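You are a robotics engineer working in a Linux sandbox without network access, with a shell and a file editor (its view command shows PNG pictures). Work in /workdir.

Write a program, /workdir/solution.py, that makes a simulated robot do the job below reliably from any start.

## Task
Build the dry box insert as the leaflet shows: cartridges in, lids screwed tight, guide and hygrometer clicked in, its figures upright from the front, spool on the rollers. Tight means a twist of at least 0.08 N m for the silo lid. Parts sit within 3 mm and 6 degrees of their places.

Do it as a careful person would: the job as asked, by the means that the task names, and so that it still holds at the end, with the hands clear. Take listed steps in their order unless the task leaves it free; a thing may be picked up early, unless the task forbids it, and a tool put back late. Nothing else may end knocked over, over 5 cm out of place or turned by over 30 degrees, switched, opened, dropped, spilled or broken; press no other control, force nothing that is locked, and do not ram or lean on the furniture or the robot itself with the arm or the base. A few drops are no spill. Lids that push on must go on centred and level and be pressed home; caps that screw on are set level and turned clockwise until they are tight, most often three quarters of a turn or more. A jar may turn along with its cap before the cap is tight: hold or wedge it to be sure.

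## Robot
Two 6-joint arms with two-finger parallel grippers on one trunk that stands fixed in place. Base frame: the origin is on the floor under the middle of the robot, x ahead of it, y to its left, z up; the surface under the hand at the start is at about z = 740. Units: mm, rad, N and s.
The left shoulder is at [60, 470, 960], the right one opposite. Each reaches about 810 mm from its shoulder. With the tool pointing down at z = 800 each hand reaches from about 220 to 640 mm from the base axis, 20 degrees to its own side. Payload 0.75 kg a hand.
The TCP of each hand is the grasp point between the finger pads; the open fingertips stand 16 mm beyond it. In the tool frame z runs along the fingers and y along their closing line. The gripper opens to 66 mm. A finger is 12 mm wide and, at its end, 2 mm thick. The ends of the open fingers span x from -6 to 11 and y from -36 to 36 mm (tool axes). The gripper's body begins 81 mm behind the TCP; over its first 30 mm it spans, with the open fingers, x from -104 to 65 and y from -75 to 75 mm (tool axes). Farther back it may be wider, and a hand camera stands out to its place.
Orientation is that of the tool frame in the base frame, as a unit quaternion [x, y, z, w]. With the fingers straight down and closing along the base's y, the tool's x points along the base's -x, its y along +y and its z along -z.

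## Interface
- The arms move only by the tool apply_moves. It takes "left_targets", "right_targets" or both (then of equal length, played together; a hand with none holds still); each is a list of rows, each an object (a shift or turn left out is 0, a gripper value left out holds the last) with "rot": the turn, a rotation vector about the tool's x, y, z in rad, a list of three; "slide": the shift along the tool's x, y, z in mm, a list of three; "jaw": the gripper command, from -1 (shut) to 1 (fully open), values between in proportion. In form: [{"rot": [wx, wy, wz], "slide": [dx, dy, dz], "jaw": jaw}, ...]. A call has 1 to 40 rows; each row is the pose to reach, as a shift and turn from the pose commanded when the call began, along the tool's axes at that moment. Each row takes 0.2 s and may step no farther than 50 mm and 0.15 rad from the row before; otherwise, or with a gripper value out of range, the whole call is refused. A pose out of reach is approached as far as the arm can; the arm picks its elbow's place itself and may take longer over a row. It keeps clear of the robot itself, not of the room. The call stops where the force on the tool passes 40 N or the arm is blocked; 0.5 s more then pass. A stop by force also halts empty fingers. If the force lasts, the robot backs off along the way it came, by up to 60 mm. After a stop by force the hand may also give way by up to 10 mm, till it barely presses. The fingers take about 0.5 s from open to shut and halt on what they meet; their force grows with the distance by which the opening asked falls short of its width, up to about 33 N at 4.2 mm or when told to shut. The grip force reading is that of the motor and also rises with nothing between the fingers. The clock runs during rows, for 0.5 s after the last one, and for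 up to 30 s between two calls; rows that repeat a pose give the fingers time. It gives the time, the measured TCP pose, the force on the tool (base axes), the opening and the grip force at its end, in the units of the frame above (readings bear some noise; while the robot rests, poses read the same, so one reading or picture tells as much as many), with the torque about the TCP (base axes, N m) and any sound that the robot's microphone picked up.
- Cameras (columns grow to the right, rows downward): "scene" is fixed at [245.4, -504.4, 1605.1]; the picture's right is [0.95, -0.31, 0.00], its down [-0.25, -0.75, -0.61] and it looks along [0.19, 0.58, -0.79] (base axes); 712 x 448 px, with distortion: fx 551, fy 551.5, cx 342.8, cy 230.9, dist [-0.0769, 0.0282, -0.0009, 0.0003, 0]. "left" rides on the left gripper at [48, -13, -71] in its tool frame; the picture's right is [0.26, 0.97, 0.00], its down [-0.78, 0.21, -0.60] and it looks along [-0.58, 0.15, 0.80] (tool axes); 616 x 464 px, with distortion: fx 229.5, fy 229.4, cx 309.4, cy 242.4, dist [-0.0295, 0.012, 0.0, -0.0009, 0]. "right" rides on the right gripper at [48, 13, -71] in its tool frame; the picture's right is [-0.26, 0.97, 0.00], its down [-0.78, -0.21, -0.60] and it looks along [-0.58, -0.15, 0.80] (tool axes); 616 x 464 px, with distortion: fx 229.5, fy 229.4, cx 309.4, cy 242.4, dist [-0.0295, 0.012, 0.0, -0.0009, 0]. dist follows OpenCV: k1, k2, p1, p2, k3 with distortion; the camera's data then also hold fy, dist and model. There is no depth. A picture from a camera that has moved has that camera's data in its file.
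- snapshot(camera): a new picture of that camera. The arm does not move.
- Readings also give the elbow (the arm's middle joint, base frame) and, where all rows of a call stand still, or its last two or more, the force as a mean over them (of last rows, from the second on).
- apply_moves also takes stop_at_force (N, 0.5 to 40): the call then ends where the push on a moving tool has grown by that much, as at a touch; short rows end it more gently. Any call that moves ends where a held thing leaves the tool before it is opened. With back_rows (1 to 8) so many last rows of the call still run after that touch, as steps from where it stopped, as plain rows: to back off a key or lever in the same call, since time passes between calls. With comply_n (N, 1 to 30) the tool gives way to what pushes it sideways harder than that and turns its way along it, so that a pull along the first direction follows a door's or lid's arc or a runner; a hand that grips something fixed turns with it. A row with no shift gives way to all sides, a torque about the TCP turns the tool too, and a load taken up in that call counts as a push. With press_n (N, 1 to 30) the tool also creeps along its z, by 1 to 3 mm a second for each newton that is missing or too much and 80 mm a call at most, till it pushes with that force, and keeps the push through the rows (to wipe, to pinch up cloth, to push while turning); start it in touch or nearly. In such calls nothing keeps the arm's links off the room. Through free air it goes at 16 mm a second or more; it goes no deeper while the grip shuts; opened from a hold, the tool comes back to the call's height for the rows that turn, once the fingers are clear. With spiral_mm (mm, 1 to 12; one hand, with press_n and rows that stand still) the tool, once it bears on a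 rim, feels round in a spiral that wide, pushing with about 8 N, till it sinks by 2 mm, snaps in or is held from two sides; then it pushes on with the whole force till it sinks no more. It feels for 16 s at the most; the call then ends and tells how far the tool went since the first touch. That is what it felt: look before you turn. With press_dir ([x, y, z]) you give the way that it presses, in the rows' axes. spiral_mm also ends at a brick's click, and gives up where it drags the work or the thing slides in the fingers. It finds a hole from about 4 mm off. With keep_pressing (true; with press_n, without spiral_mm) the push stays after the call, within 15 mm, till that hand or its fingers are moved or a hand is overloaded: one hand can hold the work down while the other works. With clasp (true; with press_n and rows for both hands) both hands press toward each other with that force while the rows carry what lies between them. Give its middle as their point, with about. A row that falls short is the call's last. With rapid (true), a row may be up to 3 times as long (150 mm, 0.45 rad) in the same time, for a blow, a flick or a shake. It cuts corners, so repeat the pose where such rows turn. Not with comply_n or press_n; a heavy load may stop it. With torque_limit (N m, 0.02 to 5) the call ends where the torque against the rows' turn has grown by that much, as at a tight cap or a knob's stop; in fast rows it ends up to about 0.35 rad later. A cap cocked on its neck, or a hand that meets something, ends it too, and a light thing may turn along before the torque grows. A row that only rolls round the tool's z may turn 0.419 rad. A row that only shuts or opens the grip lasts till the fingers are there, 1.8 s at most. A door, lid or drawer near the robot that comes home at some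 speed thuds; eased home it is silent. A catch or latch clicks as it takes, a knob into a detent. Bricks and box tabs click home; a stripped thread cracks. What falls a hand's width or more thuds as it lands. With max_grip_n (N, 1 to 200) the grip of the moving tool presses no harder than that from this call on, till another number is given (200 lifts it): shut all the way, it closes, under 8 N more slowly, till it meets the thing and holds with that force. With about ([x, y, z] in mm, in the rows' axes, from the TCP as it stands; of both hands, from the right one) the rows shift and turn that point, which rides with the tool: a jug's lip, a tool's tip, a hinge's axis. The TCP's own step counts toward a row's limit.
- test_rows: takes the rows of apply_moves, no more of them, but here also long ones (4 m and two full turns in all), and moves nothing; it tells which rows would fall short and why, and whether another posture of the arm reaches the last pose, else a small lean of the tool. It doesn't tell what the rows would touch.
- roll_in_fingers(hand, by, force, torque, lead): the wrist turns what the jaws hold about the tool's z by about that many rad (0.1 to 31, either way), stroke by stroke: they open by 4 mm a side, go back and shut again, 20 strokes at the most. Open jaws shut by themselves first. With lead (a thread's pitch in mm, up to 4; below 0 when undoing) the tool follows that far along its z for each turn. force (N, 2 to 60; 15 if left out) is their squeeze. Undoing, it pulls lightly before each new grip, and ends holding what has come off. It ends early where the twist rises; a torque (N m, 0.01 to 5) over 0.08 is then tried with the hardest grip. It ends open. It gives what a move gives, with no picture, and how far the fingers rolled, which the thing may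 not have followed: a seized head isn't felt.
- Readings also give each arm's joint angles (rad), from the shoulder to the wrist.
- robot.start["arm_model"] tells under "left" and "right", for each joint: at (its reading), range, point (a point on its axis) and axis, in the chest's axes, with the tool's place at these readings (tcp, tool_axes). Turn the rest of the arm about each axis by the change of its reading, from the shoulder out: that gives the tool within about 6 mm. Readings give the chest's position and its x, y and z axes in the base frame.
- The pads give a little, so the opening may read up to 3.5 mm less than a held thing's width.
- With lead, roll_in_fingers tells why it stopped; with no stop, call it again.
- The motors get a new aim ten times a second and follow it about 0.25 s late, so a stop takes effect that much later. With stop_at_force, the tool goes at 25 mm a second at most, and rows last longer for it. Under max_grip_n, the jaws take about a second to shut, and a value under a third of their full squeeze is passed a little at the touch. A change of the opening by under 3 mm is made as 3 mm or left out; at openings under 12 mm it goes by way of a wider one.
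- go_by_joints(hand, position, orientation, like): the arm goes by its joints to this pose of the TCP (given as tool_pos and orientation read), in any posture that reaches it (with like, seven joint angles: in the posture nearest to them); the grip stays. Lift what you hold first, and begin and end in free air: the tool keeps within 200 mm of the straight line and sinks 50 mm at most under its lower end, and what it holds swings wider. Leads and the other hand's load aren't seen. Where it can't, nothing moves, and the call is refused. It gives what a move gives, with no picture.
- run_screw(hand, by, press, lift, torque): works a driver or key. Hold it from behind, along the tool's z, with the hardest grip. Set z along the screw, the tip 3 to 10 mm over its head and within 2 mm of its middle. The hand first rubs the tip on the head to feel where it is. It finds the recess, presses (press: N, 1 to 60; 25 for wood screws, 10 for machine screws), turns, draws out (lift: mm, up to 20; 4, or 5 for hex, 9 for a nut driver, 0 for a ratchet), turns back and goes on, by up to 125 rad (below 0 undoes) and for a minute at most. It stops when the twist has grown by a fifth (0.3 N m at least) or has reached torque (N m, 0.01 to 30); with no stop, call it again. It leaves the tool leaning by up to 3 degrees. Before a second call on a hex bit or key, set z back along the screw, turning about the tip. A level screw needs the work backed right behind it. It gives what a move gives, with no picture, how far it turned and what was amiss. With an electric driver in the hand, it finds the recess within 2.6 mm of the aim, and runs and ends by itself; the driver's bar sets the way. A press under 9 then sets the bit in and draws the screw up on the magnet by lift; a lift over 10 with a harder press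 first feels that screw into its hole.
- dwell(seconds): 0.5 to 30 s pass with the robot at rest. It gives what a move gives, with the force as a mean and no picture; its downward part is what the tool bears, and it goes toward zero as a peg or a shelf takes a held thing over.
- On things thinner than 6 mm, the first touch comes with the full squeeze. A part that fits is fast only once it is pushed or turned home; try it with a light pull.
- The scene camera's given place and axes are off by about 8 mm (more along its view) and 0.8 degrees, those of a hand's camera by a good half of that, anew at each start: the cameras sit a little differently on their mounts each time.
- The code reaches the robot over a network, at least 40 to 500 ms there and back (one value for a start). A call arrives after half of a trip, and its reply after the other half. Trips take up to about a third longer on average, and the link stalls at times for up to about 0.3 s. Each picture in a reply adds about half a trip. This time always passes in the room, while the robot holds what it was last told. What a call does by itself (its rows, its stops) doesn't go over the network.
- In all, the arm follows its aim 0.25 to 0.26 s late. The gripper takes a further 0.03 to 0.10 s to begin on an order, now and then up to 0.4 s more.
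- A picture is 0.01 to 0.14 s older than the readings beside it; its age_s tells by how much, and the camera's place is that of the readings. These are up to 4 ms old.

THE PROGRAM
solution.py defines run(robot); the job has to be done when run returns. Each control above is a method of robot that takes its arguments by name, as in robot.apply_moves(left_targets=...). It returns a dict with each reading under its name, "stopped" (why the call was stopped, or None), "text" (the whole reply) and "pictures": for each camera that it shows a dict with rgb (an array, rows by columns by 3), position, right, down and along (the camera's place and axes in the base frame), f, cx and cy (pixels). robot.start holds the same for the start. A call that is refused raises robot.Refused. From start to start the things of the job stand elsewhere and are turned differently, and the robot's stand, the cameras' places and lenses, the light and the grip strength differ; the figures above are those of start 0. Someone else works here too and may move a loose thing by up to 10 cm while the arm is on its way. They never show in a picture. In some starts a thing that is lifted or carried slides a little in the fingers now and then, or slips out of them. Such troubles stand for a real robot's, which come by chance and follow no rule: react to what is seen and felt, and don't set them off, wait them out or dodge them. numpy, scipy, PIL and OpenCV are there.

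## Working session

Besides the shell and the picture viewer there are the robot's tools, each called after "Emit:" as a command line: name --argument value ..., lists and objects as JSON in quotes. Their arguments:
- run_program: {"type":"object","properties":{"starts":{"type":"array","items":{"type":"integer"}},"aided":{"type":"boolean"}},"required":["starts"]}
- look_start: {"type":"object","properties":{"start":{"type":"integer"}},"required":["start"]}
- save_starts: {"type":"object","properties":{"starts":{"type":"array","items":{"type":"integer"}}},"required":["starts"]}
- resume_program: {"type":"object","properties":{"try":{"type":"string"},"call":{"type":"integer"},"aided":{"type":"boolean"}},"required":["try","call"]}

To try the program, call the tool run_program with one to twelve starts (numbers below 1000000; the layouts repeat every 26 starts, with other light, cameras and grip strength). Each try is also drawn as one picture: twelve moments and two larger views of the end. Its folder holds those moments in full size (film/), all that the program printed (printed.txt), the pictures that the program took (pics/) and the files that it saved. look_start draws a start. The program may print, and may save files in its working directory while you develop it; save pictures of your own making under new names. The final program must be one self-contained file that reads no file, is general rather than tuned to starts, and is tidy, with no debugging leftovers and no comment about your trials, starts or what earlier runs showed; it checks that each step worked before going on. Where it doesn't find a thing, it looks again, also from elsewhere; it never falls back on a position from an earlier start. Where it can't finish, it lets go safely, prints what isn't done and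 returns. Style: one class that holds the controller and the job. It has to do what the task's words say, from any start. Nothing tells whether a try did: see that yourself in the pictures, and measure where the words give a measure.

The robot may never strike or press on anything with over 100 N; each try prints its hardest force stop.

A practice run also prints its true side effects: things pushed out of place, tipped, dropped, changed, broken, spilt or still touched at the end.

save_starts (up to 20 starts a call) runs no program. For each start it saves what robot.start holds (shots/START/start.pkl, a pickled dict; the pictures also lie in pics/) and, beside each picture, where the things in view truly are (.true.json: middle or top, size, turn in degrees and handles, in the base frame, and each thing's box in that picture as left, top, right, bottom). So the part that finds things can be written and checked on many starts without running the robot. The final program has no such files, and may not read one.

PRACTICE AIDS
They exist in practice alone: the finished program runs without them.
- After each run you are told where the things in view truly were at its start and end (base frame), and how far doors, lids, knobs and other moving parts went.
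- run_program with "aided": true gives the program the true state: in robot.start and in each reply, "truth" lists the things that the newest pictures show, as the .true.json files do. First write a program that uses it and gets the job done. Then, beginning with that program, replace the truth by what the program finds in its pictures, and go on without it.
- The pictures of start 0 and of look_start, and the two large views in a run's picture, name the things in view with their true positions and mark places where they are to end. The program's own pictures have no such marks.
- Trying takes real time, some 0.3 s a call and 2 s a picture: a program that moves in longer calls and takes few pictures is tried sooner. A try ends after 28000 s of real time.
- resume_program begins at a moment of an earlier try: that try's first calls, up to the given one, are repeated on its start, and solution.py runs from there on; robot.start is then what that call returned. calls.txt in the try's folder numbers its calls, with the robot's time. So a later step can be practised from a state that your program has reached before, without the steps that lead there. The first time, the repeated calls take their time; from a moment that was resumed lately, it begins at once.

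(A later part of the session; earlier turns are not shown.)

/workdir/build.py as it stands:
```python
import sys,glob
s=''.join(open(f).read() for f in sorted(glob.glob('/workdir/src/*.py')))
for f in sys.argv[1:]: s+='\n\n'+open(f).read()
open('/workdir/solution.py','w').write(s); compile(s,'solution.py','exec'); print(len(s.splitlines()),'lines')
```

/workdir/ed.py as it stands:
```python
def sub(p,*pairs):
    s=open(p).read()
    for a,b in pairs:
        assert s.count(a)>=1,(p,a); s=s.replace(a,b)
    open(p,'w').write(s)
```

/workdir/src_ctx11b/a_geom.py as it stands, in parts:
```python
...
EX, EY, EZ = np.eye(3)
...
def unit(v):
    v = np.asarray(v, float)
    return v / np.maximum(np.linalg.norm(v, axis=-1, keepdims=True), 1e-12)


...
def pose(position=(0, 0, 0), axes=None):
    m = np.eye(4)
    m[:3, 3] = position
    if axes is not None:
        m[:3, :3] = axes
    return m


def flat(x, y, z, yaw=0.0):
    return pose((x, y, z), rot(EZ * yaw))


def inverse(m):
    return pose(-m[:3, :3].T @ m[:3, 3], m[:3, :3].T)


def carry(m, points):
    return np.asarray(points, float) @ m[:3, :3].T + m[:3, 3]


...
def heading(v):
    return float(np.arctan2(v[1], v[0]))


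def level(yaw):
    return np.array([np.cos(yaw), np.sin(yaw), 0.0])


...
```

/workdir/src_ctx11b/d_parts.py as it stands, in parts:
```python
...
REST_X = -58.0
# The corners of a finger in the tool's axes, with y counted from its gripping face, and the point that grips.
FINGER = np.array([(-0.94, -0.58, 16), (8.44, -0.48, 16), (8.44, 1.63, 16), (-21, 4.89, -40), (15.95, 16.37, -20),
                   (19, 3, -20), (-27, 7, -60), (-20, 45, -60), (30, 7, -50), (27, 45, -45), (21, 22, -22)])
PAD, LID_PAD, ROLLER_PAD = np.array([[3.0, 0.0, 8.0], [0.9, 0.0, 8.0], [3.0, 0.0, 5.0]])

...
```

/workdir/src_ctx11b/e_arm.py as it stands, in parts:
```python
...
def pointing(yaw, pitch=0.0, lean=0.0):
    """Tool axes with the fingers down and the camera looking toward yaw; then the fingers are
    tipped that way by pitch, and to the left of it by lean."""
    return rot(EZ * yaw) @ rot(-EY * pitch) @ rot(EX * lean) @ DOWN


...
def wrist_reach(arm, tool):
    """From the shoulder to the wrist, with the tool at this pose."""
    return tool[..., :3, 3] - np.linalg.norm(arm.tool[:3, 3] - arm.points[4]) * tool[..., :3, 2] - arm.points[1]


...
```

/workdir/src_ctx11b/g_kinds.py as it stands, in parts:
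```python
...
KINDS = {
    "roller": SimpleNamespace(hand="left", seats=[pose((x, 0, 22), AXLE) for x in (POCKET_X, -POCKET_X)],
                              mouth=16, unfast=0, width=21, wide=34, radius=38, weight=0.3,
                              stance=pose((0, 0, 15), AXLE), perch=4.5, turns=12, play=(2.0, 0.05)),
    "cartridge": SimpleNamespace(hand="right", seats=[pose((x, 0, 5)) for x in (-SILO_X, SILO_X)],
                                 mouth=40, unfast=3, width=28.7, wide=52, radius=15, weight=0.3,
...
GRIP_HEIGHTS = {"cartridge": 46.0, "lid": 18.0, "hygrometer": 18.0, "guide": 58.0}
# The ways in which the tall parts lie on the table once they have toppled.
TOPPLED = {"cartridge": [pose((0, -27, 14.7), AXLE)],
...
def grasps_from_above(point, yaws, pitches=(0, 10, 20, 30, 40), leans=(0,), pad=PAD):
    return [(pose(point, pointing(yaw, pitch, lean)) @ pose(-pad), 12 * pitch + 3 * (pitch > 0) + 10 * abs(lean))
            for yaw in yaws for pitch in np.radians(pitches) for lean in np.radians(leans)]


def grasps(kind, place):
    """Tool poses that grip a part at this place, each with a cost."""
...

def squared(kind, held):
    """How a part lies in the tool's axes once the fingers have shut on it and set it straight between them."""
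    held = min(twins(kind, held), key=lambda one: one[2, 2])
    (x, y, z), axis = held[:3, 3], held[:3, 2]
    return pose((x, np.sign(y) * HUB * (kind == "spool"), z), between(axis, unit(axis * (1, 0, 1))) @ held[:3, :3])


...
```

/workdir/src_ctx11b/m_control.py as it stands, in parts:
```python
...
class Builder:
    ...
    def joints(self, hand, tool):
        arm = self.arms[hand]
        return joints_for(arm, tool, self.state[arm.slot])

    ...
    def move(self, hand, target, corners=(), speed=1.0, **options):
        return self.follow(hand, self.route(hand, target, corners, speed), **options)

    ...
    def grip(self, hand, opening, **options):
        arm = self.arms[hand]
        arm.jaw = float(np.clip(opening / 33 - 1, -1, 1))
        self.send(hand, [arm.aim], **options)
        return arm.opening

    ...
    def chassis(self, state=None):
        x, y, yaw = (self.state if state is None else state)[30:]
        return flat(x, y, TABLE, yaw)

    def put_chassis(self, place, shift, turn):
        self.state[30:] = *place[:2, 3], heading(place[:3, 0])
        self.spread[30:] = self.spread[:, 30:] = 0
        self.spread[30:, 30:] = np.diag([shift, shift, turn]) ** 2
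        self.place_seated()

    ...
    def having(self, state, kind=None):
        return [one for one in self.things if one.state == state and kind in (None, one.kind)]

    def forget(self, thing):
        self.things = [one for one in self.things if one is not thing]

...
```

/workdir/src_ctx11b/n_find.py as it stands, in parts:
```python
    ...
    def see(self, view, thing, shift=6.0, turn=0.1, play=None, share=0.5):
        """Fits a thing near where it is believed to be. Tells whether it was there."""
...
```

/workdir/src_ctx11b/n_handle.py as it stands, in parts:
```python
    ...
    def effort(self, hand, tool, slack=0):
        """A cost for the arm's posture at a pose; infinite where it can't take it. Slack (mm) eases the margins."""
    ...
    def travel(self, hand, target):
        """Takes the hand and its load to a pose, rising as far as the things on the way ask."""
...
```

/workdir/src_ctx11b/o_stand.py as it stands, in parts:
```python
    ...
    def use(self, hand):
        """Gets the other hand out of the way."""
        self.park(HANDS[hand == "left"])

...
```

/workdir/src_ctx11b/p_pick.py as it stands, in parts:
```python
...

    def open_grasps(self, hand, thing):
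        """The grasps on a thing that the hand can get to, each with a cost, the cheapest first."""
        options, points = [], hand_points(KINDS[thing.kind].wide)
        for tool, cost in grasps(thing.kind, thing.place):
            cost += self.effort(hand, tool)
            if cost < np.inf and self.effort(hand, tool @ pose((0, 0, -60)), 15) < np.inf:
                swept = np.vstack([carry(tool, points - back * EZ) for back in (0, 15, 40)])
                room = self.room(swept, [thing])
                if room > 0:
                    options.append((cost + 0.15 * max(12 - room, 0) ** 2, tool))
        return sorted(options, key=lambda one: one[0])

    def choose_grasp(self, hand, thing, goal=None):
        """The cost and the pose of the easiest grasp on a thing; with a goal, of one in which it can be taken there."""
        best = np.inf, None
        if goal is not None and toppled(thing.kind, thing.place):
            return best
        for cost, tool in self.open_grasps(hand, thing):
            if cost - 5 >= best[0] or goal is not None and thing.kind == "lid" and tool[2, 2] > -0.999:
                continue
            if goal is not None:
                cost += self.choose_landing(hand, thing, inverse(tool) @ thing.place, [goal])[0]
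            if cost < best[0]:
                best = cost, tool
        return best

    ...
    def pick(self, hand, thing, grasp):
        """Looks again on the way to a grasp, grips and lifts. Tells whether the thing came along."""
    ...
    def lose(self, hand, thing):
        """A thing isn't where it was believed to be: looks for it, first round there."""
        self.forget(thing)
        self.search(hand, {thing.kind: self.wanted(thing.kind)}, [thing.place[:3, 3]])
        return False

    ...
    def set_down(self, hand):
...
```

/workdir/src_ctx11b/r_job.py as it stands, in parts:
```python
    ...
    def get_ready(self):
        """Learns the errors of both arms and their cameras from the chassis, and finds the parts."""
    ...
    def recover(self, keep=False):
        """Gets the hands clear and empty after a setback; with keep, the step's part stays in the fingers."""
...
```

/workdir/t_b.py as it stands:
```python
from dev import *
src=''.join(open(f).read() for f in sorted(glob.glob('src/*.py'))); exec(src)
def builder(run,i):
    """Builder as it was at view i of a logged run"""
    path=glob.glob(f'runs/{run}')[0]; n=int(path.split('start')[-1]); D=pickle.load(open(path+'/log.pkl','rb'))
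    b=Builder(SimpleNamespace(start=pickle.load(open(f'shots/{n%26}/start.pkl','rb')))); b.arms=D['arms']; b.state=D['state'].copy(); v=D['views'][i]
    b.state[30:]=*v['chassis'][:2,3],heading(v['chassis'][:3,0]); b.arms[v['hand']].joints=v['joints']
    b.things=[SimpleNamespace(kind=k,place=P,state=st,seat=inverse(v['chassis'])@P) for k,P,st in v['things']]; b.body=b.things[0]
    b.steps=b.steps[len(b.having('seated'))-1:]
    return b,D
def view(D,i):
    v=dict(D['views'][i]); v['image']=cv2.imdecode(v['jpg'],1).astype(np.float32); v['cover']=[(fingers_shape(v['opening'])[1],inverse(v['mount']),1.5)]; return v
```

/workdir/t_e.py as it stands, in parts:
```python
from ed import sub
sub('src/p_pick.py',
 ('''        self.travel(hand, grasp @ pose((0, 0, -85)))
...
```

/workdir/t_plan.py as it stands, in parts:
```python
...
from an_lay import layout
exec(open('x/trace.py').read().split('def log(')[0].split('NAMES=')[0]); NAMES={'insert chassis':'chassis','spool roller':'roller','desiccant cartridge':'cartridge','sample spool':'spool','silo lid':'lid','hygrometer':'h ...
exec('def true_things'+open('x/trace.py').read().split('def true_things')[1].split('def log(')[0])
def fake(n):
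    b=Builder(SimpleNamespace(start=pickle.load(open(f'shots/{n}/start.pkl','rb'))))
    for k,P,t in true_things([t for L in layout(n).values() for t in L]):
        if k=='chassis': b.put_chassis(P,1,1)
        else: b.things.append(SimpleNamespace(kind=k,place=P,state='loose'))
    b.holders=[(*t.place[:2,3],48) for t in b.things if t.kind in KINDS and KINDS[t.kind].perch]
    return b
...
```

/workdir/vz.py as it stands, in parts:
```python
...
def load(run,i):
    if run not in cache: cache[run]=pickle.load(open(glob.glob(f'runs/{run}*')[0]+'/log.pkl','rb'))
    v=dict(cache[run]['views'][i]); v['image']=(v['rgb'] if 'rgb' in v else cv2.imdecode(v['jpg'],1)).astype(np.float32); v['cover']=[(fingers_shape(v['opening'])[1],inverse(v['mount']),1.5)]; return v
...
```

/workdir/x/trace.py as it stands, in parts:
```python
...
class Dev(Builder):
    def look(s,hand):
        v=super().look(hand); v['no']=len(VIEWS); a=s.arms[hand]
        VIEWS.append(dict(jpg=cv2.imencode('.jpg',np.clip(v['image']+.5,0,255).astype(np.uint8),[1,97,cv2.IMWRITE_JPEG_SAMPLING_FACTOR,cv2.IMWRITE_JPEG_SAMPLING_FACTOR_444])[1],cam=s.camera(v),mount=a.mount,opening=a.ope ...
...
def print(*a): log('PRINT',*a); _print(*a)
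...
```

```bash
cd /workdir && cat > t_far2.py <<'E'
from t_plan import *
b=fake(15); a=b.arms['right']
sh=a.points[0]; yaw=heading(np.array([735,-160])-sh[:2])
b.things=[t for t in b.things if t.kind in('chassis','hygrometer')]; b.put_chassis(flat(370,-20,740,-0.6),1,1)
t=b.having('loose','hygrometer')[0]
for r in range(715,760,5):
    out=''
    for dy in (0,0.05,0.1,0.15,0.2):
        t.place=flat(*(sh[:2]+r*level(yaw+dy)[:2]),740)
        c,g=b.choose_grasp('right',t)
        out+=' -' if g is None else ' p%.0f(%.0f,%.0f)'%(np.degrees(np.arccos(-g[2,2])),c,(inverse(g)@t.place)[2,3])
    print(r,out)
for p in (45,48,50,52,55):
  for r in (725,730,735,740):
    pt=np.r_[sh[:2]+r*level(yaw)[:2],758]; out=''
    for back in (0,40,60,85):
        T=pose(pt,pointing(yaw,np.radians(p)))@pose(-PAD)@pose((0,0,-back)); j=b.joints('right',T)
        out+=' |%3.0f s%.3f w%+.2f'%(np.linalg.norm(wrist_reach(a,T)),j[1],j[4])
    print(p,r,out)
E
python3 t_far2.py; grep -n -A14 "PICK right hygrometer" runs/043_start1034/trace.txt | cut -c1-170 | head -50; grep -h -o "pitch [45][0-9]" runs/04[1-6]*/trace.txt | sort | uniq -c
```

```text
715  p40(15,22) p40(15,22) p40(15,22) p40(15,22) p40(15,22)
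720  p45(18,21) p45(18,21) p45(17,21) p45(18,21) p45(18,21)
725  p45(18,21) p45(19,21) p45(19,21) p45(19,21) p45(19,21)
730  - p50(22,20) - p50(22,20) -
735  - - - - -
740  - - - - -
745  - - - - -
750  - - - - -
755  - - - - -
45 725  |583 s1.191 w+0.42 |552 s1.001 w+0.32 |538 s0.921 w+0.28 |520 s0.829 w+0.26
45 730  |588 s1.222 w+0.45 |557 s1.021 w+0.34 |543 s0.939 w+0.30 |525 s0.845 w+0.27
45 735  |593 s1.257 w+0.49 |562 s1.042 w+0.36 |548 s0.958 w+0.32 |530 s0.862 w+0.29
45 740  |598 s1.301 w+0.53 |567 s1.064 w+0.38 |553 s0.977 w+0.34 |535 s0.879 w+0.31
48 725  |576 s1.168 w+0.31 |544 s0.986 w+0.21 |528 s0.908 w+0.18 |509 s0.817 w+0.15
48 730  |581 s1.194 w+0.34 |549 s1.004 w+0.23 |533 s0.925 w+0.20 |514 s0.832 w+0.16
48 735  |586 s1.224 w+0.37 |554 s1.024 w+0.25 |538 s0.942 w+0.22 |519 s0.848 w+0.18
48 740  |591 s1.257 w+0.41 |559 s1.044 w+0.27 |543 s0.960 w+0.23 |524 s0.864 w+0.20
50 725  |572 s1.157 w+0.24 |539 s0.980 w+0.14 |523 s0.903 w+0.11 |503 s0.812 w+0.08
50 730  |577 s1.181 w+0.27 |544 s0.997 w+0.16 |528 s0.919 w+0.13 |508 s0.827 w+0.09
50 735  |582 s1.208 w+0.30 |549 s1.015 w+0.18 |533 s0.935 w+0.15 |513 s0.842 w+0.11
50 740  |587 s1.237 w+0.33 |554 s1.034 w+0.20 |538 s0.952 w+0.16 |518 s0.857 w+0.13
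52 725  |568 s1.148 w+0.18 |534 s0.975 w+0.08 |517 s0.900 w+0.04 |497 s0.810 w+0.01
52 730  |573 s1.171 w+0.20 |539 s0.992 w+0.10 |522 s0.915 w+0.06 |502 s0.824 w+0.02
52 735  |578 s1.196 w+0.23 |544 s1.009 w+0.12 |527 s0.930 w+0.08 |507 s0.839 w+0.04
52 740  |583 s1.223 w+0.26 |549 s1.027 w+0.14 |532 s0.947 w+0.10 |512 s0.853 w+0.06
55 725  |562 s1.141 w+0.08 |527 s0.973 w+0.02 |509 s0.899 w+0.06 |488 s0.812 w+0.09
55 730  |567 s1.162 w+0.11 |532 s0.989 w+0.00 |514 s0.914 w+0.04 |493 s0.825 w+0.08
55 735  |572 s1.184 w+0.13 |537 s1.005 w+0.02 |519 s0.928 w+0.02 |498 s0.839 w+0.06
55 740  |577 s1.209 w+0.16 |542 s1.022 w+0.04 |524 s0.944 w+0.01 |503 s0.853 w+0.05
172: PICK right hygrometer@[ 665. -251.  741.] [ 665. -251.  767.]  #231 t553
173-  see v62 hygrometer@[ 665. -251.  741.] -> True 1.00/142 
174-  see v63 hygrometer@[ 665. -252.  741.] -> False 0.01/2  TRUTH [708.0, -153.0, 750.0] tilt 0
175-  LOSE right hygrometer@[ 665. -252.  741.]  #237 t563
176-   survey v64 -> None 1.00/142 guide@[414. 361. 742.] spool@[639. 336. 815.] hygrometer@[ 708. -164.  740.]
177-  lose  -> False  
178- pick  -> False  open 63.2 pitch 20
179: PICK right hygrometer@[ 708. -164.  740.] [ 705. -166.  766.]  #239 t566
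180-  see v65 hygrometer@[ 708. -164.  740.] -> True 0.97/138 
181-  see v66 hygrometer@[ 707. -164.  741.] -> True 0.99/140 
182-  see v67 hygrometer@[ 707. -164.  741.] 2.00 0.03 -> True 1.00/142 
183- pick  -> True  open 39.5 pitch 40
184- SET_DOWN right  #248 t580
185-  see_load v68 -> True 0.99/119 [12.8 -0.1 22.4] tilt -40.1
186: PICK right hygrometer@[ 574. -241.  740.] [ 574. -238.  766.]  #253 t595
187-  see v69 hygrometer@[ 574. -241.  740.] -> True 0.96/133 
188-  see v70 hygrometer@[ 574. -242.  741.] -> True 0.96/135 
189-  see v71 hygrometer@[ 574. -242.  741.] 2.00 0.03 -> True 0.98/138 
190- pick  -> True  open 39.5 pitch 0
191- HOVER right [  0. -68.   5.]  #262 t609
192-  see_load v72 -> True 0.95/116 [ 2.3 -0.3 25.2] tilt -0.6
193-  see_chassis v72 -> True 0.71/154 [ 0.   0.5 -0.2]
194-  see_load v73 -> True 0.93/113 [ 1.  -0.6 26.3] tilt 1.3
195-  see_chassis v73 -> True 0.63/142 [-0.   0.2 -0. ]
196- lower right [  0. -68.   5.] 1 -> True  [ 0.7 -0.1  1.8] F[-4. -5.  1.]
197- lower right [  0. -68.   5.] 1 -> True  [ 0.5  0.1 -0.6] F[2. 2. 4.]
198- SITS right hygrometer@[337. -86. 744.] [  0. -68.   5.] 1  #270 t626
199-  see_chassis v74 -> True 0.73/266 [-0.1 -0.4  0.2]
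200-  see v74 hygrometer@[336. -86. 746.] 3 0.10 (3 0.04) 0.58 -> True 0.78/108 [ -0. -68.   6.]
      7 pitch 40
      4 pitch 45
      2 pitch 50
```

```bash
cd /workdir && grep -n "def squared" -B3 src/g_kinds.py | head; python3 - <<'E'
from ed import sub
sub('src/g_kinds.py',
('''def squared(kind, held):''','''def tip_grasps(kind, place, shoulder):
    """Grasps that make the most of an arm's length: the very tips pinch a low part at its top, short of its middle."""
    if kind not in PINCH_HEIGHTS:
        return []
    point = carry(place, EZ * PINCH_HEIGHTS[kind])
    outward = heading(point - shoulder)
    return [(tool, cost + 30 + 2 * short) for short in (0, 2, 4, 6, 8) for tool, cost in grasps_from_above(
        point - short * level(outward), outward + np.radians([0, -6, 6]), (45, 47), pad=FINGER[0] * (1, 0, 1))]


def squared(kind, held):'''),
('''# The ways in which the tall parts''','''PINCH_HEIGHTS = {"lid": 22.0, "hygrometer": 16.0}
# The ways in which the tall parts'''))
sub('src/p_pick.py',
('''    def open_grasps(self, hand, thing):
        """The grasps on a thing that the hand can get to, each with a cost, the cheapest first."""''','''    def open_grasps(self, hand, thing, more=()):
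        """The grasps on a thing that the hand can get to, each with a cost, the cheapest first."""'''),
('''        for tool, cost in grasps(thing.kind, thing.place):
            cost += self.effort(hand, tool)''','''        for tool, cost in (*grasps(thing.kind, thing.place), *more):
            cost += self.effort(hand, tool)'''),
('''        for cost, tool in self.open_grasps(hand, thing):
            if cost - 5''','''        tips = tip_grasps(thing.kind, thing.place, self.arms[hand].points[1]) if goal is None else ()
        for cost, tool in self.open_grasps(hand, thing, tips):
            if cost - 5'''))
E
python3 t_far2.py | head -9; cat x/drop2.py | head -30
```

```text
100-    return grasps_from_above(point, ALL_ROUND, (0, 10, 20, 30, 40, 45, 50), pad=LID_PAD if kind == "lid" else PAD)
101-
102-
103:def squared(kind, held):
715  p40(15,22) p40(15,22) p40(15,22) p40(15,22) p40(15,22)
720  p45(18,21) p45(18,21) p45(17,21) p45(18,21) p45(18,21)
725  p45(18,21) p45(19,21) p45(19,21) p45(19,21) p45(19,21)
730  p45(49,27) p50(22,20) p45(49,27) p50(22,20) p45(49,27)
735  p45(49,27) p45(49,27) p45(49,27) p45(49,27) p45(49,27)
740  p47(54,28) p47(54,28) p47(54,28) p47(54,28) p47(54,28)
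745  p47(66,33) p47(66,33) p47(66,33) p47(66,33) p47(66,33)
750  - - - - -
755  - - - - -
# fault injection: lets carried parts fall while the hand moves, to exercise the recovery code
DROP_KINDS={'cartridge':1,'guide':1}
_send=Dev.send; PLAN={}; RNG=[None]
_grab=Dev.grab
def grab(s,hand,thing):
    if RNG[0] is None: RNG[0]=np.random.default_rng(int(abs(s.robot.start['left_tool_pos'][0])*100))
    ok=_grab(s,hand,thing); PLAN.clear()
    if ok and DROP_KINDS.get(thing.kind,0)>0 and s.setbacks==0:
        PLAN.update(call=RNG[0].choice([1,1,1,1,1,2]),share=RNG[0].uniform(0.08,0.95))
    return ok
Dev.grab=grab
def send(s,hand,aims,**o):
    A=s.arms[hand]
    if PLAN and A.load and A.jaw==-1 and len(aims)>2:
        PLAN['call']-=1
        if PLAN['call']<0:
            k=int(PLAN['share']*(len(aims)-2)); PLAN.clear(); DROP_KINDS[A.load.kind]-=1; real=s.robot.apply_moves; j=(KINDS[A.load.kind].width+12)/33-1
            at=forward(A,aims[k])[0]@A.held; v=(forward(A,aims[k+1])[0]-forward(A,aims[k])[0])[:3,3]*5
            log('PRINT Slip injected',A.load.kind,short(at),'v',v.round(),'in chassis',short(inverse(s.chassis())@at))
            def fake(**kw):
                rows=kw[hand+'_targets'][:k+2]
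                for r in rows[k:]: r['jaw']=j
                real(**{hand+'_targets':rows}); rep=real(**{hand+'_targets':[{'jaw':-1}]*2}); rep['stopped']='left the tool'
                s.robot.dwell(seconds=3); s.robot.snapshot(camera='scene'); C=s.chassis()
                log('PRINT Lies',[(short(P),'yaw %d tilt %d'%(t['yaw'],t['tilt']),short(inverse(C)@P)) for kk,P,t in sorted([o for o in TRUTH['now'] if o[0]==A.load.kind],key=lambda o:np.linalg.norm((o[1]-at)[:2,3]))[:2]])
                return rep
            s.robot.apply_moves=fake
            try: return _send(s,hand,aims,**o)
            finally: del s.robot.apply_moves
    return _send(s,hand,aims,**o)
```

```bash
cd /workdir && cat > x/far.py <<'E'
# experiment: shove a low part out to the end of the arm's reach, then fetch it back
def work(s):
    s.get_ready(); hand='right'; A=s.arms[hand]; sh=A.points[1]; rng=np.random.default_rng(int(abs(s.robot.start['left_tool_pos'][0])*100))
    s.use(hand); s.stood=s.chassis()
    for kind,r in (('hygrometer',734),('hygrometer',739),('hygrometer',743),('hygrometer',746),('lid',742),('lid',750)):
      try:
        far=lambda: max(s.having('loose',kind),key=lambda t:np.hypot(*(t.place[:2,3]-sh[:2])))
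        t=far(); rad=KINDS[kind].width/2
        others=[o for o in s.having('loose') if o is not t]
        def clear(y): return min(np.hypot(*(sh[:2]+q*level(y)[:2]-o.place[:2,3])) for o in others for q in range(600,760,20))
        yaw=max(np.arange(0.1,0.5,0.02),key=lambda y:min(clear(y),70)+rng.uniform(0,3))
        for _ in range(3):
            t=far() if _ else t
            if s.pick(hand,t,s.choose_grasp(hand,t)[1]): break
        spot=np.r_[sh[:2]+660*level(yaw)[:2],740]
        s.free_spots=lambda h,th:[np.r_[sh[:2]+q*level(yaw)[:2],740] for q in range(690,540,-10)]
        s.set_down(hand); del s.free_spots
        r0=np.hypot(*(t.place[:2,3]-sh[:2])); tip=lambda q,z:pose(np.r_[sh[:2]+q*level(yaw)[:2],z],pointing(yaw,R(45 if q>690 else 25+20*max(q-560,0)/130)))@pose(-FINGER[0]*(1,0,1))
        s.travel(hand,tip(r0-rad-15,810)); s.grip(hand,22); s.move(hand,tip(r0-rad-15,753),speed=0.5)
        s.move(hand,tip(r-np.sqrt(rad**2-11**2),753),speed=0.2,free=False); s.move(hand,s.tool(hand)@pose((0,0,-80)),speed=0.5); s.grip(hand,66)
        t.place=flat(*(sh[:2]+r*level(yaw)[:2]),740); s.lose(hand,t)
        ok=False; tries=0
        for tries in range(4):
            t=far(); c,g=s.choose_grasp(hand,t); rr=np.hypot(*(t.place[:2,3]-sh[:2]))
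            tr=max([np.hypot(*(P[:2,3]-sh[:2])) for k,P,u in TRUTH['now'] if k==kind],default=0)
            if g is None: print('FAR',kind,'r %.0f true %.0f'%(rr,tr),'no grasp'); break
            ok=s.pick(hand,t,g); print('FAR',kind,'r %.0f true %.0f cost %.0f'%(rr,tr,c),ok,'open %.1f'%A.opening)
            if ok: s.set_down(hand); s.see(s.look(hand),t); break
        if not ok: s.forget(t); s.steps=[st for st in s.steps if st[0]!=kind]; 
      except (RuntimeError,ValueError,AttributeError,TypeError) as e: print('ERR',kind,r,e); s.recover()
Dev.work=work
E
python3 build.py x/trace.py x/far.py
```

```text
2058 lines
```

Emit:
run_program --starts '[1064,1065,1066,1067]' --aided true

```text
start 1064: the program ran to its end; ended at 415 s after 223 calls; force stops 3, the hardest at 40 N; side effects: none; picture: runs/048_start1064/film.png
truly, at the start (base frame, mm): insert chassis middle [443.0, 46.0, 762.0], turned 147.0 degrees; spool roller middle [466.0, 392.0, 760.0], turned 3.0 degrees; spool roller middle [482.0, 321.0, 757.0], turned -78.0 degrees; desiccant cartridge middle [469.0, -155.0, 767.0], turned -68.0 degrees; desiccant cartridge middle [405.0, -200.0, 767.0], turned 170.0 degrees; sample spool middle [575.0, 327.0, 815.0], turned -90.0 degrees; silo lid middle [562.0, -141.0, 754.0], turned -83.0 degrees; silo lid middle [533.0, -229.0, 754.0], turned -166.0 degrees; hygrometer middle [668.0, -197.0, 750.0], turned -159.0 degrees; filament guide middle [463.0, 444.0, 785.0], turned -87.0 degrees; roller rest middle [466.0, 386.0, 750.0], turned -87.0 degrees; spool chock middle [575.0, 327.0, 752.0], turned -90.0 degrees
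truly, at the end (base frame, mm): insert chassis middle [337.0, -20.0, 762.0], turned -33.0 degrees; spool roller middle [466.0, 392.0, 760.0], turned 3.0 degrees; spool roller middle [482.0, 321.0, 757.0], turned -78.0 degrees; desiccant cartridge middle [469.0, -155.0, 767.0], turned -68.0 degrees; desiccant cartridge middle [405.0, -200.0, 767.0], turned 170.0 degrees; sample spool middle [575.0, 327.0, 815.0], turned -90.0 degrees; silo lid middle [785.0, -273.0, 754.0], turned 121.0 degrees; silo lid middle [533.0, -229.0, 754.0], turned -166.0 degrees; hygrometer middle [798.0, -379.0, 750.0], turned -163.0 degrees; filament guide middle [463.0, 444.0, 785.0], turned -87.0 degrees; roller rest middle [466.0, 386.0, 750.0], turned -87.0 degrees; spool chock middle [575.0, 327.0, 752.0], turned -90.0 degrees
FAR hygrometer r 738 true 735 cost 57 True open 37.8
FAR hygrometer r 664 true 662 cost 9 True open 39.3
FAR hygrometer r 747 true 744 no grasp
ERR hygrometer 746 max() iterable argument is empty
FAR lid r 744 true 740 cost 62 True open 42.6
FAR lid r 757 true 751 no grasp

start 1065: the program ran to its end; ended at 442 s after 235 calls; force stops 0; side effects: none; picture: runs/048_start1065/film.png
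truly, at the start (base frame, mm): insert chassis middle [512.0, -13.0, 762.0], turned 6.0 degrees; spool roller middle [344.0, 182.0, 760.0], turned 15.0 degrees; spool roller middle [358.0, 129.0, 760.0], turned 15.0 degrees; desiccant cartridge middle [451.0, -132.0, 767.0], turned -93.0 degrees; desiccant cartridge middle [380.0, -257.0, 767.0], turned -129.0 degrees; sample spool middle [589.0, 312.0, 815.0], turned -110.0 degrees; silo lid middle [582.0, -172.0, 754.0], turned -99.0 degrees; silo lid middle [510.0, -228.0, 754.0], turned -82.0 degrees; hygrometer middle [664.0, -210.0, 750.0], turned -26.0 degrees; filament guide middle [330.0, 232.0, 785.0], turned -75.0 degrees; roller rest middle [345.0, 176.0, 750.0], turned -75.0 degrees; spool chock middle [589.0, 312.0, 752.0], turned -110.0 degrees
truly, at the end (base frame, mm): insert chassis middle [344.0, -34.0, 762.0], turned -22.0 degrees; spool roller middle [344.0, 182.0, 760.0], turned 15.0 degrees; spool roller middle [358.0, 129.0, 760.0], turned 15.0 degrees; desiccant cartridge middle [451.0, -132.0, 767.0], turned -93.0 degrees; desiccant cartridge middle [380.0, -257.0, 767.0], turned -129.0 degrees; sample spool middle [589.0, 312.0, 815.0], turned -110.0 degrees; silo lid middle [790.0, -310.0, 754.0], turned 86.0 degrees; silo lid middle [510.0, -228.0, 754.0], turned -82.0 degrees; hygrometer middle [832.0, -304.0, 750.0], turned 128.0 degrees; filament guide middle [330.0, 232.0, 785.0], turned -75.0 degrees; roller rest middle [345.0, 176.0, 750.0], turned -75.0 degrees; spool chock middle [589.0, 312.0, 752.0], turned -110.0 degrees; leaflet middle [866.0, -4.0, 873.0], turned -92.0 degrees
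FAR hygrometer r 739 true 734 cost 58 True open 38.2
FAR hygrometer r 742 true 736 cost 62 False open 61.9
FAR hygrometer r 768 true 762 no grasp
ERR hygrometer 743 max() iterable argument is empty
ERR hygrometer 746 max() iterable argument is empty
FAR lid r 745 true 740 cost 62 True open 43.9
FAR lid r 753 true 747 no grasp

start 1066: the program ran to its end; ended at 579 s after 267 calls; force stops 0; side effects: none; picture: runs/048_start1066/film.png
truly, at the start (base frame, mm): insert chassis middle [383.0, -19.0, 762.0], turned 171.0 degrees; spool roller middle [487.0, 314.0, 760.0], turned -3.0 degrees; spool roller middle [487.0, 246.0, 759.0], turned 135.0 degrees; desiccant cartridge middle [605.0, -23.0, 767.0], turned 155.0 degrees; desiccant cartridge middle [373.0, -190.0, 767.0], turned -77.0 degrees; sample spool middle [617.0, 385.0, 815.0], turned -112.0 degrees; silo lid middle [506.0, -173.0, 754.0], turned -112.0 degrees; silo lid middle [622.0, -282.0, 754.0], turned -86.0 degrees; hygrometer middle [653.0, -200.0, 750.0], turned -33.0 degrees; filament guide middle [490.0, 366.0, 785.0], turned -93.0 degrees; roller rest middle [487.0, 308.0, 750.0], turned -93.0 degrees
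truly, at the end (base frame, mm): insert chassis middle [332.0, -35.0, 762.0], turned -40.0 degrees; spool roller middle [487.0, 314.0, 760.0], turned -3.0 degrees; spool roller middle [487.0, 246.0, 759.0], turned 135.0 degrees; desiccant cartridge middle [605.0, -23.0, 767.0], turned 155.0 degrees; sample spool middle [617.0, 385.0, 815.0], turned -112.0 degrees; silo lid middle [763.0, -240.0, 754.0], turned 123.0 degrees; hygrometer middle [785.0, -342.0, 750.0], turned 162.0 degrees; filament guide middle [490.0, 366.0, 785.0], turned -93.0 degrees; roller rest middle [487.0, 308.0, 750.0], turned -93.0 degrees; leaflet middle [827.0, 36.0, 873.0], turned -89.0 degrees; spool chock middle [617.0, 385.0, 752.0], turned -112.0 degrees
FAR hygrometer r 735 true 725 cost 48 True open 39.4
FAR hygrometer r 740 true 729 cost 53 True open 39.2
FAR hygrometer r 744 true 734 cost 61 False open 62.0
FAR hygrometer r 687 true 677 cost 13 True open 39.4
FAR hygrometer r 748 true 736 no grasp
FAR lid r 743 true 733 cost 53 True open 44.2
FAR lid r 750 true 740 no grasp

start 1067: the program ran to its end; ended at 377 s after 198 calls; force stops 0; side effects: none; picture: runs/048_start1067/film.png
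truly, at the start (base frame, mm): insert chassis middle [468.0, -37.0, 762.0], turned 22.0 degrees; spool roller middle [516.0, 236.0, 760.0], turned 26.0 degrees; spool roller middle [540.0, 186.0, 760.0], turned 26.0 degrees; desiccant cartridge middle [500.0, -205.0, 767.0], turned -91.0 degrees; desiccant cartridge middle [525.0, -304.0, 767.0], turned -123.0 degrees; sample spool middle [673.0, 336.0, 815.0], turned -94.0 degrees; silo lid middle [561.0, -199.0, 754.0], turned 100.0 degrees; silo lid middle [600.0, -334.0, 754.0], turned 61.0 degrees; hygrometer middle [715.0, -229.0, 750.0], turned -83.0 degrees; filament guide middle [494.0, 283.0, 785.0], turned -64.0 degrees; roller rest middle [519.0, 230.0, 750.0], turned -64.0 degrees
truly, at the end (base frame, mm): insert chassis middle [342.0, -31.0, 762.0], turned -38.0 degrees; spool roller middle [516.0, 236.0, 760.0], turned 26.0 degrees; spool roller middle [540.0, 186.0, 760.0], turned 26.0 degrees; desiccant cartridge middle [500.0, -205.0, 767.0], turned -91.0 degrees; desiccant cartridge middle [525.0, -304.0, 767.0], turned -123.0 degrees; sample spool middle [673.0, 336.0, 815.0], turned -94.0 degrees; silo lid middle [779.0, -200.0, 754.0], turned -169.0 degrees; silo lid middle [781.0, -246.0, 754.0], turned -171.0 degrees; hygrometer middle [836.0, -207.0, 750.0], turned 144.0 degrees; filament guide middle [494.0, 283.0, 785.0], turned -64.0 degrees; leaflet middle [819.0, 35.0, 873.0], turned -88.0 degrees; roller rest middle [519.0, 230.0, 750.0], turned -64.0 degrees
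FAR hygrometer r 739 true 739 cost 58 True open 38.8
FAR hygrometer r 742 true 744 cost 66 False open 61.7
FAR hygrometer r 764 true 764 no grasp
ERR hygrometer 743 max() iterable argument is empty
ERR hygrometer 746 max() iterable argument is empty
FAR lid r 746 true 746 cost 66 False open 65.7
FAR lid r 766 true 766 no grasp
ERR lid 750 max() iterable argument is empty
```

```bash
cd /workdir && grep -n -B3 -A3 "40\b.*N\|SAID" runs/048_start1064/trace.txt | cut -c1-200 | head -70; python3 - <<'E'
import pickle,glob,numpy as np
from types import SimpleNamespace
np.set_printoptions(precision=3,suppress=True,linewidth=200)
for f in sorted(glob.glob('runs/048*/log.pkl')):
    D=pickle.load(open(f,'rb'))
    print(f, 'err',D['state'][15:21])
    for m in D['moves']:
        if m['hand']=='right' and m['joints'][1]>1.17: print('  ',m['call'],m['joints'],'aim',m['aim'][1:4],'err',m['err'].round(1),np.round(m['force']),m['kw'])
E
```

```text
53-pick  -> True  open 39.6 pitch 0
54-SET_DOWN right  #101 t183
55- see_load v34 -> True 0.98/118 [ 1.6 -0.3 25.3] tilt 0.0
56:SAID stopped in row 17 (right hand): the force on the tool passed its limit at 40 N (the readings are from after the stop); the commanded pose is now the measured one
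57-FAR right [-75.1 -12.9   0.6] at [ 759. -343.  764.]
58-FAR right [ 1.7  1.2 11.6] at [ 638. -364.  829.]
59-LOSE right hygrometer@[ 787. -338.  740.]  #113 t221
--
75-pick  -> True  open 39.6 pitch 0
76-SET_DOWN right  #140 t259
77- see_load v44 -> True 0.98/118 [ 1.5 -0.3 24.5] tilt 0.0
78: SAID stopped in row 1 (right hand): the force on the tool passed its limit at 40 N (the readings are from after the stop); the commanded pose is now the measured one
79- FAR right [ 3.9  1.1 13.7] at [ 642. -398.  832.]
80-LOSE right hygrometer@[ 798. -381.  740.]  #153 t299
81- survey v45 -> None 1.00/142 spool@[579. 328. 815.] guide@[465. 443. 744.] roller@[485. 322. 754.] roller@[468. 392. 761.] lid@[ 536. -227.  740.] lid@[ 566. -139.  740.] cartridge@[ 407. -198.  74
--
109-pick  -> True  open 44.7 pitch 0
110-SET_DOWN right  #205 t376
111- see_load v59 -> True 0.83/80 [-1.  -0.2 23.3] tilt -0.7
112: SAID stopped in row 1 (right hand): the force on the tool passed its limit at 40 N (the readings are from after the stop); the commanded pose is now the measured one
113- FAR right [ 2.9  1.4 14.6] at [ 629. -319.  831.]
114-LOSE right lid@[ 785. -277.  740.]  #218 t411
115- survey v60 -> None 0.93/118 spool@[579. 328. 815.] guide@[465. 443. 744.] roller@[485. 322. 754.] roller@[468. 392. 761.] lid@[ 534. -228.  743.] cartridge@[ 407. -198.  740.] cartridge@[ 472. -1
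runs/048_start1064/log.pkl err [-0.032 -0.007  0.001  0.088  0.009 -0.022]
   67 [ 0.331  1.189  0.646  0.01   0.787 -0.175] aim [1.199 0.658 0.016] err [ 2.  -1.3  5.1] [-4. -3. 14.] {'push': 5.0}
   83 [ 0.351  1.175  0.787 -0.082  0.389  0.012] aim [ 1.17   0.766 -0.083] err [-0.7 -1.1 -1.7] [-7. -2.  2.] {}
   187 [ 0.385  1.17   0.789  0.168  0.374 -0.309] aim [1.161 0.779 0.157] err [ 0.3 -1.2  0.5] [-13.  -5.   3.] {}
   216 [ 0.294  1.185  0.787 -0.082  0.384  0.01 ] aim [ 1.177  0.776 -0.094] err [-0.   0.2  0.4] [-12.  -4.   5.] {'free': False}
runs/048_start1065/log.pkl err [-0.014 -0.006  0.001  0.054 -0.007 -0.026]
   100 [ 0.29   1.184  0.662  0.063  0.792 -0.201] aim [1.189 0.664 0.058] err [ 1.7 -0.5  3.3] [-11.  -4.  10.] {'push': 5.0}
   116 [ 0.284  1.178  0.804  0.248  0.366 -0.356] aim [1.169 0.789 0.249] err [-0.6  0.9 -1.8] [-12.  -3.   3.] {}
   154 [ 0.184  1.175  0.804  0.241  0.372 -0.346] aim [1.17  0.784 0.242] err [-1.1 -0.2 -0.8] [-13.  -3.   4.] {}
   200 [ 0.166  1.176  0.78   0.206  0.394 -0.312] aim [1.168 0.767 0.199] err [-0.8 -0.5 -1.1] [-14.  -2.   3.] {}
   228 [ 0.234  1.181  0.794 -0.061  0.398  0.031] aim [ 1.174  0.779 -0.057] err [-0.6 -1.6 -1.2] [-13.  -4.   4.] {'free': False}
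runs/048_start1066/log.pkl err [ 0.006 -0.004  0.001  0.006 -0.047  0.035]
   87 [ 0.472  1.2    0.736  0.005  0.468 -0.054] aim [1.191 0.723 0.013] err [-0.1  0.1 -1.2] [-12.  -6.   2.] {}
   126 [ 0.114  1.193  0.768  0.002  0.407 -0.051] aim [ 1.185  0.753 -0.002] err [-0.3  0.6 -0.5] [-12.  -1.   4.] {}
   200 [ 0.176  1.179  0.792 -0.007  0.447 -0.033] aim [ 1.169  0.783 -0.008] err [-1.2  0.6 -1.8] [-11.  -2.   3.] {'free': False}
   232 [ 0.479  1.191  0.754 -0.007  0.424 -0.044] aim [ 1.19   0.725 -0.019] err [-1.9  0.6 -1.2] [-11.  -6.   3.] {}
   260 [ 0.314  1.179  0.793  0.     0.441 -0.044] aim [ 1.17   0.78  -0.009] err [-1.1 -0.1 -2. ] [-11.  -3.   4.] {'free': False}
runs/048_start1067/log.pkl err [-0.012 -0.004 -0.004  0.021  0.035  0.003]
   119 [ 0.308  1.188  0.758  0.319  0.407 -0.456] aim [1.179 0.742 0.317] err [ 0.4 -0.5 -0.7] [-13.  -4.   4.] {}
   187 [ 0.313  1.178  0.798 -0.019  0.36  -0.007] aim [ 1.17   0.783 -0.023] err [-1.   0.3 -0.8] [-13.  -4.   3.] {'free': False}
```

```bash
cd /workdir && python3 - <<'E'
import pickle,glob,numpy as np
from types import SimpleNamespace
np.set_printoptions(precision=3,suppress=True,linewidth=200)
D=pickle.load(open('runs/048_start1064/log.pkl','rb'))
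for m in D['moves']:
    if m['hand']=='right' and (102<=m['call']<=113 or 141<=m['call']<=152 or 206<=m['call']<=212): print('  ',m['call'],m['joints'],'aim',m['aim'][1:4],'tool',m['tool'][:3,3].round(),'err',m['err'].round(1),np.round(m['force']),m['kw'])
E
grep -n "PICK\|pick\|see " runs/048_start1065/trace.txt | sed -n 14,40p | cut -c1-160; python3 - <<'E'
import pickle,glob,numpy as np
from types import SimpleNamespace
mx=[]
for f in sorted(glob.glob('/workdir/runs/04[1-6]*/log.pkl')):
    D=pickle.load(open(f,'rb'))
    mx+= [(m['joints'][1],m['aim'][1],f.split('/')[-2],m['call']) for m in D['moves']]
print(sorted(mx)[-6:])
E
```

```text
   103 [ 0.216  1.11   0.654 -0.087  1.375 -1.895] aim [ 1.103  0.638 -0.086] tool [ 640. -363.  788.] err [ 0.  -0.5 -1.3] [-14.  -3.   1.] {}
   105 [ 0.216  1.13   0.681 -0.089  1.321 -1.901] aim [ 1.145  0.679 -0.086] tool [ 640. -364.  768.] err [ 0.5 -0.6  4.2] [ 4.  2. 16.] {'push': 5.0}
   107 [ 0.217  1.044  0.63  -0.089  1.464 -1.902] aim [ 1.006  0.617 -0.087] tool [ 638. -364.  834.] err [-0.3  0.4  2.9] [-0. -0. -3.] {}
   108 [ 0.214  0.602  1.581 -0.084  0.522  0.012] aim [ 0.568  1.584 -0.089] tool [ 599. -372.  825.] err [0.3 0.1 0.5] [ 9.  2. -4.] {}
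   110 [ 0.214  0.719  1.597 -0.093  0.387  0.028] aim [ 0.715  1.58  -0.09 ] tool [ 598. -373.  767.] err [-0.7 -0.7 -0.4] [-6. -1.  4.] {}
   111 [ 0.216  0.913  1.281 -0.091  0.323  0.031] aim [ 0.913  1.281 -0.091] tool [ 684. -356.  764.] err [-75.1 -12.9   0.6] [7. 2. 0.] {'free': False}
   112 [ 0.219  0.626  1.557 -0.108  0.312  0.045] aim [ 0.591  1.557 -0.091] tool [ 639. -363.  841.] err [ 1.7  1.2 11.6] [ 9.  2. -5.] {}
   142 [ 0.157  1.114  0.648 -0.091  1.379 -1.958] aim [ 1.1    0.642 -0.092] tool [ 645. -399.  788.] err [ 0.1 -0.3 -1.2] [-3. -0.  2.] {}
   144 [ 0.159  1.133  0.677 -0.089  1.328 -1.95 ] aim [ 1.148  0.673 -0.085] tool [ 644. -398.  768.] err [-0.7  0.7  4.3] [-2. -1. 15.] {'push': 5.0}
   146 [ 0.159  1.035  0.611 -0.086  1.475 -1.953] aim [ 0.991  0.597 -0.084] tool [ 646. -396.  845.] err [ 3.9  1.1 13.7] [ 1. -1. -4.] {}
   148 [ 0.155  0.6    1.588 -0.087  0.517  0.023] aim [ 0.563  1.589 -0.09 ] tool [ 603. -405.  824.] err [ 0.3 -0.  -0.2] [ 9.  1. -3.] {}
   150 [ 0.156  0.719  1.593 -0.103  0.394  0.038] aim [ 0.71   1.586 -0.088] tool [ 604. -405.  767.] err [ 0.9 -0.4  0.1] [-4. -1.  2.] {}
   151 [ 0.152  1.162  0.833 -0.084  0.363  0.016] aim [ 1.159  0.814 -0.087] tool [ 768. -386.  765.] err [-0.8 -1.6  0.9] [-13.  -1.   5.] {'free': False}
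   152 [ 0.153  0.834  1.297 -0.106  0.23   0.04 ] aim [ 0.793  1.297 -0.077] tool [ 712. -393.  821.] err [-0.3  0.  -0.2] [11.  2. -5.] {}
   207 [ 0.297  1.116  0.644 -0.096  1.379 -1.805] aim [ 1.106  0.633 -0.098] tool [ 630. -319.  788.] err [-0.1  0.2 -0.1] [-14.  -4.   1.] {}
   209 [ 0.29   1.15   0.649 -0.075  1.344 -1.812] aim [ 1.159  0.652 -0.072] tool [ 630. -318.  766.] err [-1.   1.1  3.8] [-6. -1. 16.] {'push': 5.0}
   211 [ 0.29   1.038  0.602 -0.072  1.475 -1.813] aim [ 0.995  0.589 -0.072] tool [ 632. -317.  846.] err [ 2.9  1.4 14.6] [-0.  0. -5.] {}
66: see v41 hygrometer@[ 607. -332.  743.] -> True 0.98/135 
67: see v42 hygrometer@[ 607. -332.  742.] 2.00 0.03 -> True 0.97/136 
68:pick  -> True  open 39.5 pitch 0
74:PICK right hygrometer@[ 787. -323.  740.] [ 770. -328.  766.]  #148 t284
75: see v45 hygrometer@[ 787. -323.  740.] -> True 0.99/141 
76: see v46 hygrometer@[ 786. -324.  743.] -> True 0.99/142 
77: see v47 hygrometer@[ 785. -324.  744.] 2.00 0.03 -> True 0.97/138 
83:pick  -> False  open 61.9 pitch 47
90:PICK right lid@[ 585. -170.  740.] [ 584. -170.  766.]  #172 t320
91: see v51 lid@[ 585. -170.  740.] -> True 0.82/98 
92: see v52 lid@[ 584. -170.  741.] -> True 0.76/91 
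93: see v53 lid@[ 584. -171.  742.] 2.00 0.03 -> True 0.76/90 
94:pick  -> True  open 45.2 pitch 10
100:PICK right lid@[ 793. -337.  740.] [ 775. -342.  772.]  #194 t361
101: see v56 lid@[ 793. -337.  740.] -> True 0.94/119 
102: see v57 lid@[ 791. -338.  743.] -> True 0.94/119 
103: see v58 lid@[ 790. -338.  744.] 2.00 0.03 -> True 0.92/115 
104:pick  -> True  open 43.9 pitch 47
108:see v60 lid@[ 621. -404.  740.] -> True 0.87/102 
109:PICK right lid@[ 621. -404.  743.] [ 622. -403.  769.]  #209 t387
110: see v61 lid@[ 621. -404.  743.] -> True 0.74/81 
111: see v62 lid@[ 621. -405.  742.] -> True 0.73/82 
112: see v63 lid@[ 621. -405.  742.] 2.00 0.03 -> True 0.71/82 
113:pick  -> True  open 45.8 pitch 0
[(np.float64(1.2187384579217138), np.float64(1.17056804673315), '041_start1011', 336), (np.float64(1.2204187672156426), np.float64(1.1970328667353074), '041_start1011', 334), (np.float64(1.2206959905939474), np.float64(1.212822417402302), '044_start1037', 303), (np.float64(1.2236260344263927), np.float64(1.222906876573838), '044_start1045', 306), (np.float64(1.2247811419737098), np.float64(1.2190919707395982), '041_start1011', 338), (np.float64(1.2282958812451048), np.float64(1.2398333837767606), '046_start1063', 327)]
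```

```bash
cd /workdir && python3 - <<'E'
from ed import sub
sub('src/g_kinds.py',
('''    return [(tool, cost + 30 + 2 * short) for short in (0, 2, 4, 6, 8) for tool, cost in grasps_from_above(
        point - short * level(outward), outward + np.radians([0, -6, 6]), (45, 47), pad=FINGER[0] * (1, 0, 1))]''',
'''    return [(tool, cost + 30 + short ** 2) for short in range(-2, 6) for yaw in outward + np.radians(range(-15, 16, 3))
            for tool, cost in grasps_from_above(point - short * level(yaw), [yaw], (45, 48, 51, 54), pad=TIP)]'''))
sub('src/d_parts.py',
('''PAD, LID_PAD, ROLLER_PAD = np.array([[3.0, 0.0, 8.0], [0.9, 0.0, 8.0], [3.0, 0.0, 5.0]])''','''PAD, LID_PAD, ROLLER_PAD, TIP = np.array([[3.0, 0.0, 8.0], [0.9, 0.0, 8.0], [3.0, 0.0, 5.0], [-0.9, 0.0, 16.0]])'''),
('''and the point that grips.''','''and points that grip.'''))
E
cat > t_far3.py <<'E'
from t_plan import *
b=fake(15); a=b.arms['right']
sh=a.points[0]; yaw=heading(np.array([735,-160])-sh[:2])
b.things=[t for t in b.things if t.kind in('chassis','hygrometer','lid')]; b.put_chassis(flat(370,-20,740,-0.6),1,1)
for kind in('hygrometer','lid'):
  t=b.having('loose',kind)[0]
  for r in range(730,756,2):
    t.place=flat(*(sh[:2]+r*level(yaw)[:2]),740); t0=time.time()
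    c,g=b.choose_grasp('right',t)
    if g is None: print(kind,r,'-'); break
    tip=carry(g,TIP); j=b.joints('right',g); jb=b.joints('right',g@pose((0,0,-85)))
    print(kind,r,'p%.0f c%.0f short %.1f'%(np.degrees(np.arccos(-g[2,2])),c,(t.place[:3,3]-tip)@unit(g[:3,2]*(1,1,0))),j.round(2),jb.round(2),'%.2fs'%(time.time()-t0))
  t.place=flat(400,-400,740)
E
python3 t_far3.py
```

```text
hygrometer 730 p45 c48 short 0.0 [ 0.5  1.2  0.7 -0.4  0.5  0.6] [ 0.5  0.8  1.2 -0.6  0.3  0.8] 0.53s
hygrometer 732 p45 c48 short 0.0 [ 0.5  1.2  0.7 -0.4  0.5  0.6] [ 0.5  0.8  1.2 -0.6  0.4  0.8] 0.54s
hygrometer 734 p45 c49 short 0.0 [ 0.5  1.2  0.7 -0.2  0.4  0.3] [ 0.5  0.8  1.3 -0.4  0.3  0.5] 0.50s
hygrometer 736 p45 c49 short 0.0 [ 0.4  1.2  0.7 -0.1  0.4  0.1] [ 0.5  0.8  1.2 -0.2  0.3  0.2] 0.44s
hygrometer 738 p48 c51 short 0.0 [ 0.5  1.2  0.8 -0.4  0.4  0.5] [ 0.5  0.8  1.3 -0.7  0.2  0.9] 0.36s
hygrometer 740 p48 c55 short 2.0 [ 0.5  1.2  0.8 -0.4  0.4  0.5] [ 0.5  0.8  1.3 -0.7  0.2  0.9] 0.29s
hygrometer 742 p54 c63 short 3.0 [ 0.3  1.2  0.8  0.9  0.3 -1.1] [ 0.3  0.9  1.4  1.5  0.3 -1.7] 0.21s
hygrometer 744 p54 c79 short 5.0 [ 0.3  1.2  0.8  0.9  0.3 -1.1] [ 0.3  0.9  1.3  1.5  0.3 -1.7] 0.17s
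hygrometer 746 -
lid 730 p45 c47 short 0.0 [ 0.5  1.2  0.7 -0.5  0.5  0.7] [ 0.5  0.8  1.2 -0.7  0.4  0.9] 0.57s
lid 732 p45 c48 short 0.0 [ 0.5  1.2  0.7 -0.4  0.5  0.6] [ 0.5  0.8  1.2 -0.6  0.4  0.8] 0.56s
lid 734 p45 c48 short 0.0 [ 0.5  1.2  0.7 -0.4  0.5  0.5] [ 0.5  0.8  1.2 -0.6  0.4  0.8] 0.55s
lid 736 p45 c48 short 0.0 [ 0.5  1.2  0.7 -0.3  0.5  0.4] [ 0.5  0.8  1.2 -0.5  0.3  0.6] 0.53s
lid 738 p45 c49 short 0.0 [ 0.4  1.2  0.7 -0.1  0.5  0.1] [ 0.5  0.8  1.2 -0.2  0.3  0.2] 0.45s
lid 740 p48 c51 short 0.0 [ 0.5  1.2  0.7 -0.4  0.4  0.5] [ 0.5  0.8  1.3 -0.7  0.3  0.8] 0.39s
lid 742 p48 c51 short 0.0 [ 0.5  1.2  0.7 -0.3  0.4  0.3] [ 0.5  0.8  1.3 -0.5  0.2  0.6] 0.30s
lid 744 p48 c55 short 2.0 [ 0.5  1.2  0.7 -0.3  0.4  0.3] [ 0.5  0.8  1.3 -0.5  0.2  0.6] 0.23s
lid 746 p48 c67 short 4.0 [ 0.5  1.2  0.7 -0.3  0.4  0.3] [ 0.5  0.8  1.3 -0.5  0.2  0.6] 0.18s
lid 748 p54 c64 short 3.0 [ 0.5  1.2  0.8 -0.8  0.3  0.9] [ 0.5  0.8  1.3 -1.4  0.2  1.6] 0.14s
lid 750 p54 c80 short 5.0 [ 0.5  1.2  0.8 -0.8  0.3  0.9] [ 0.5  0.8  1.3 -1.4  0.2  1.6] 0.11s
lid 752 -
```

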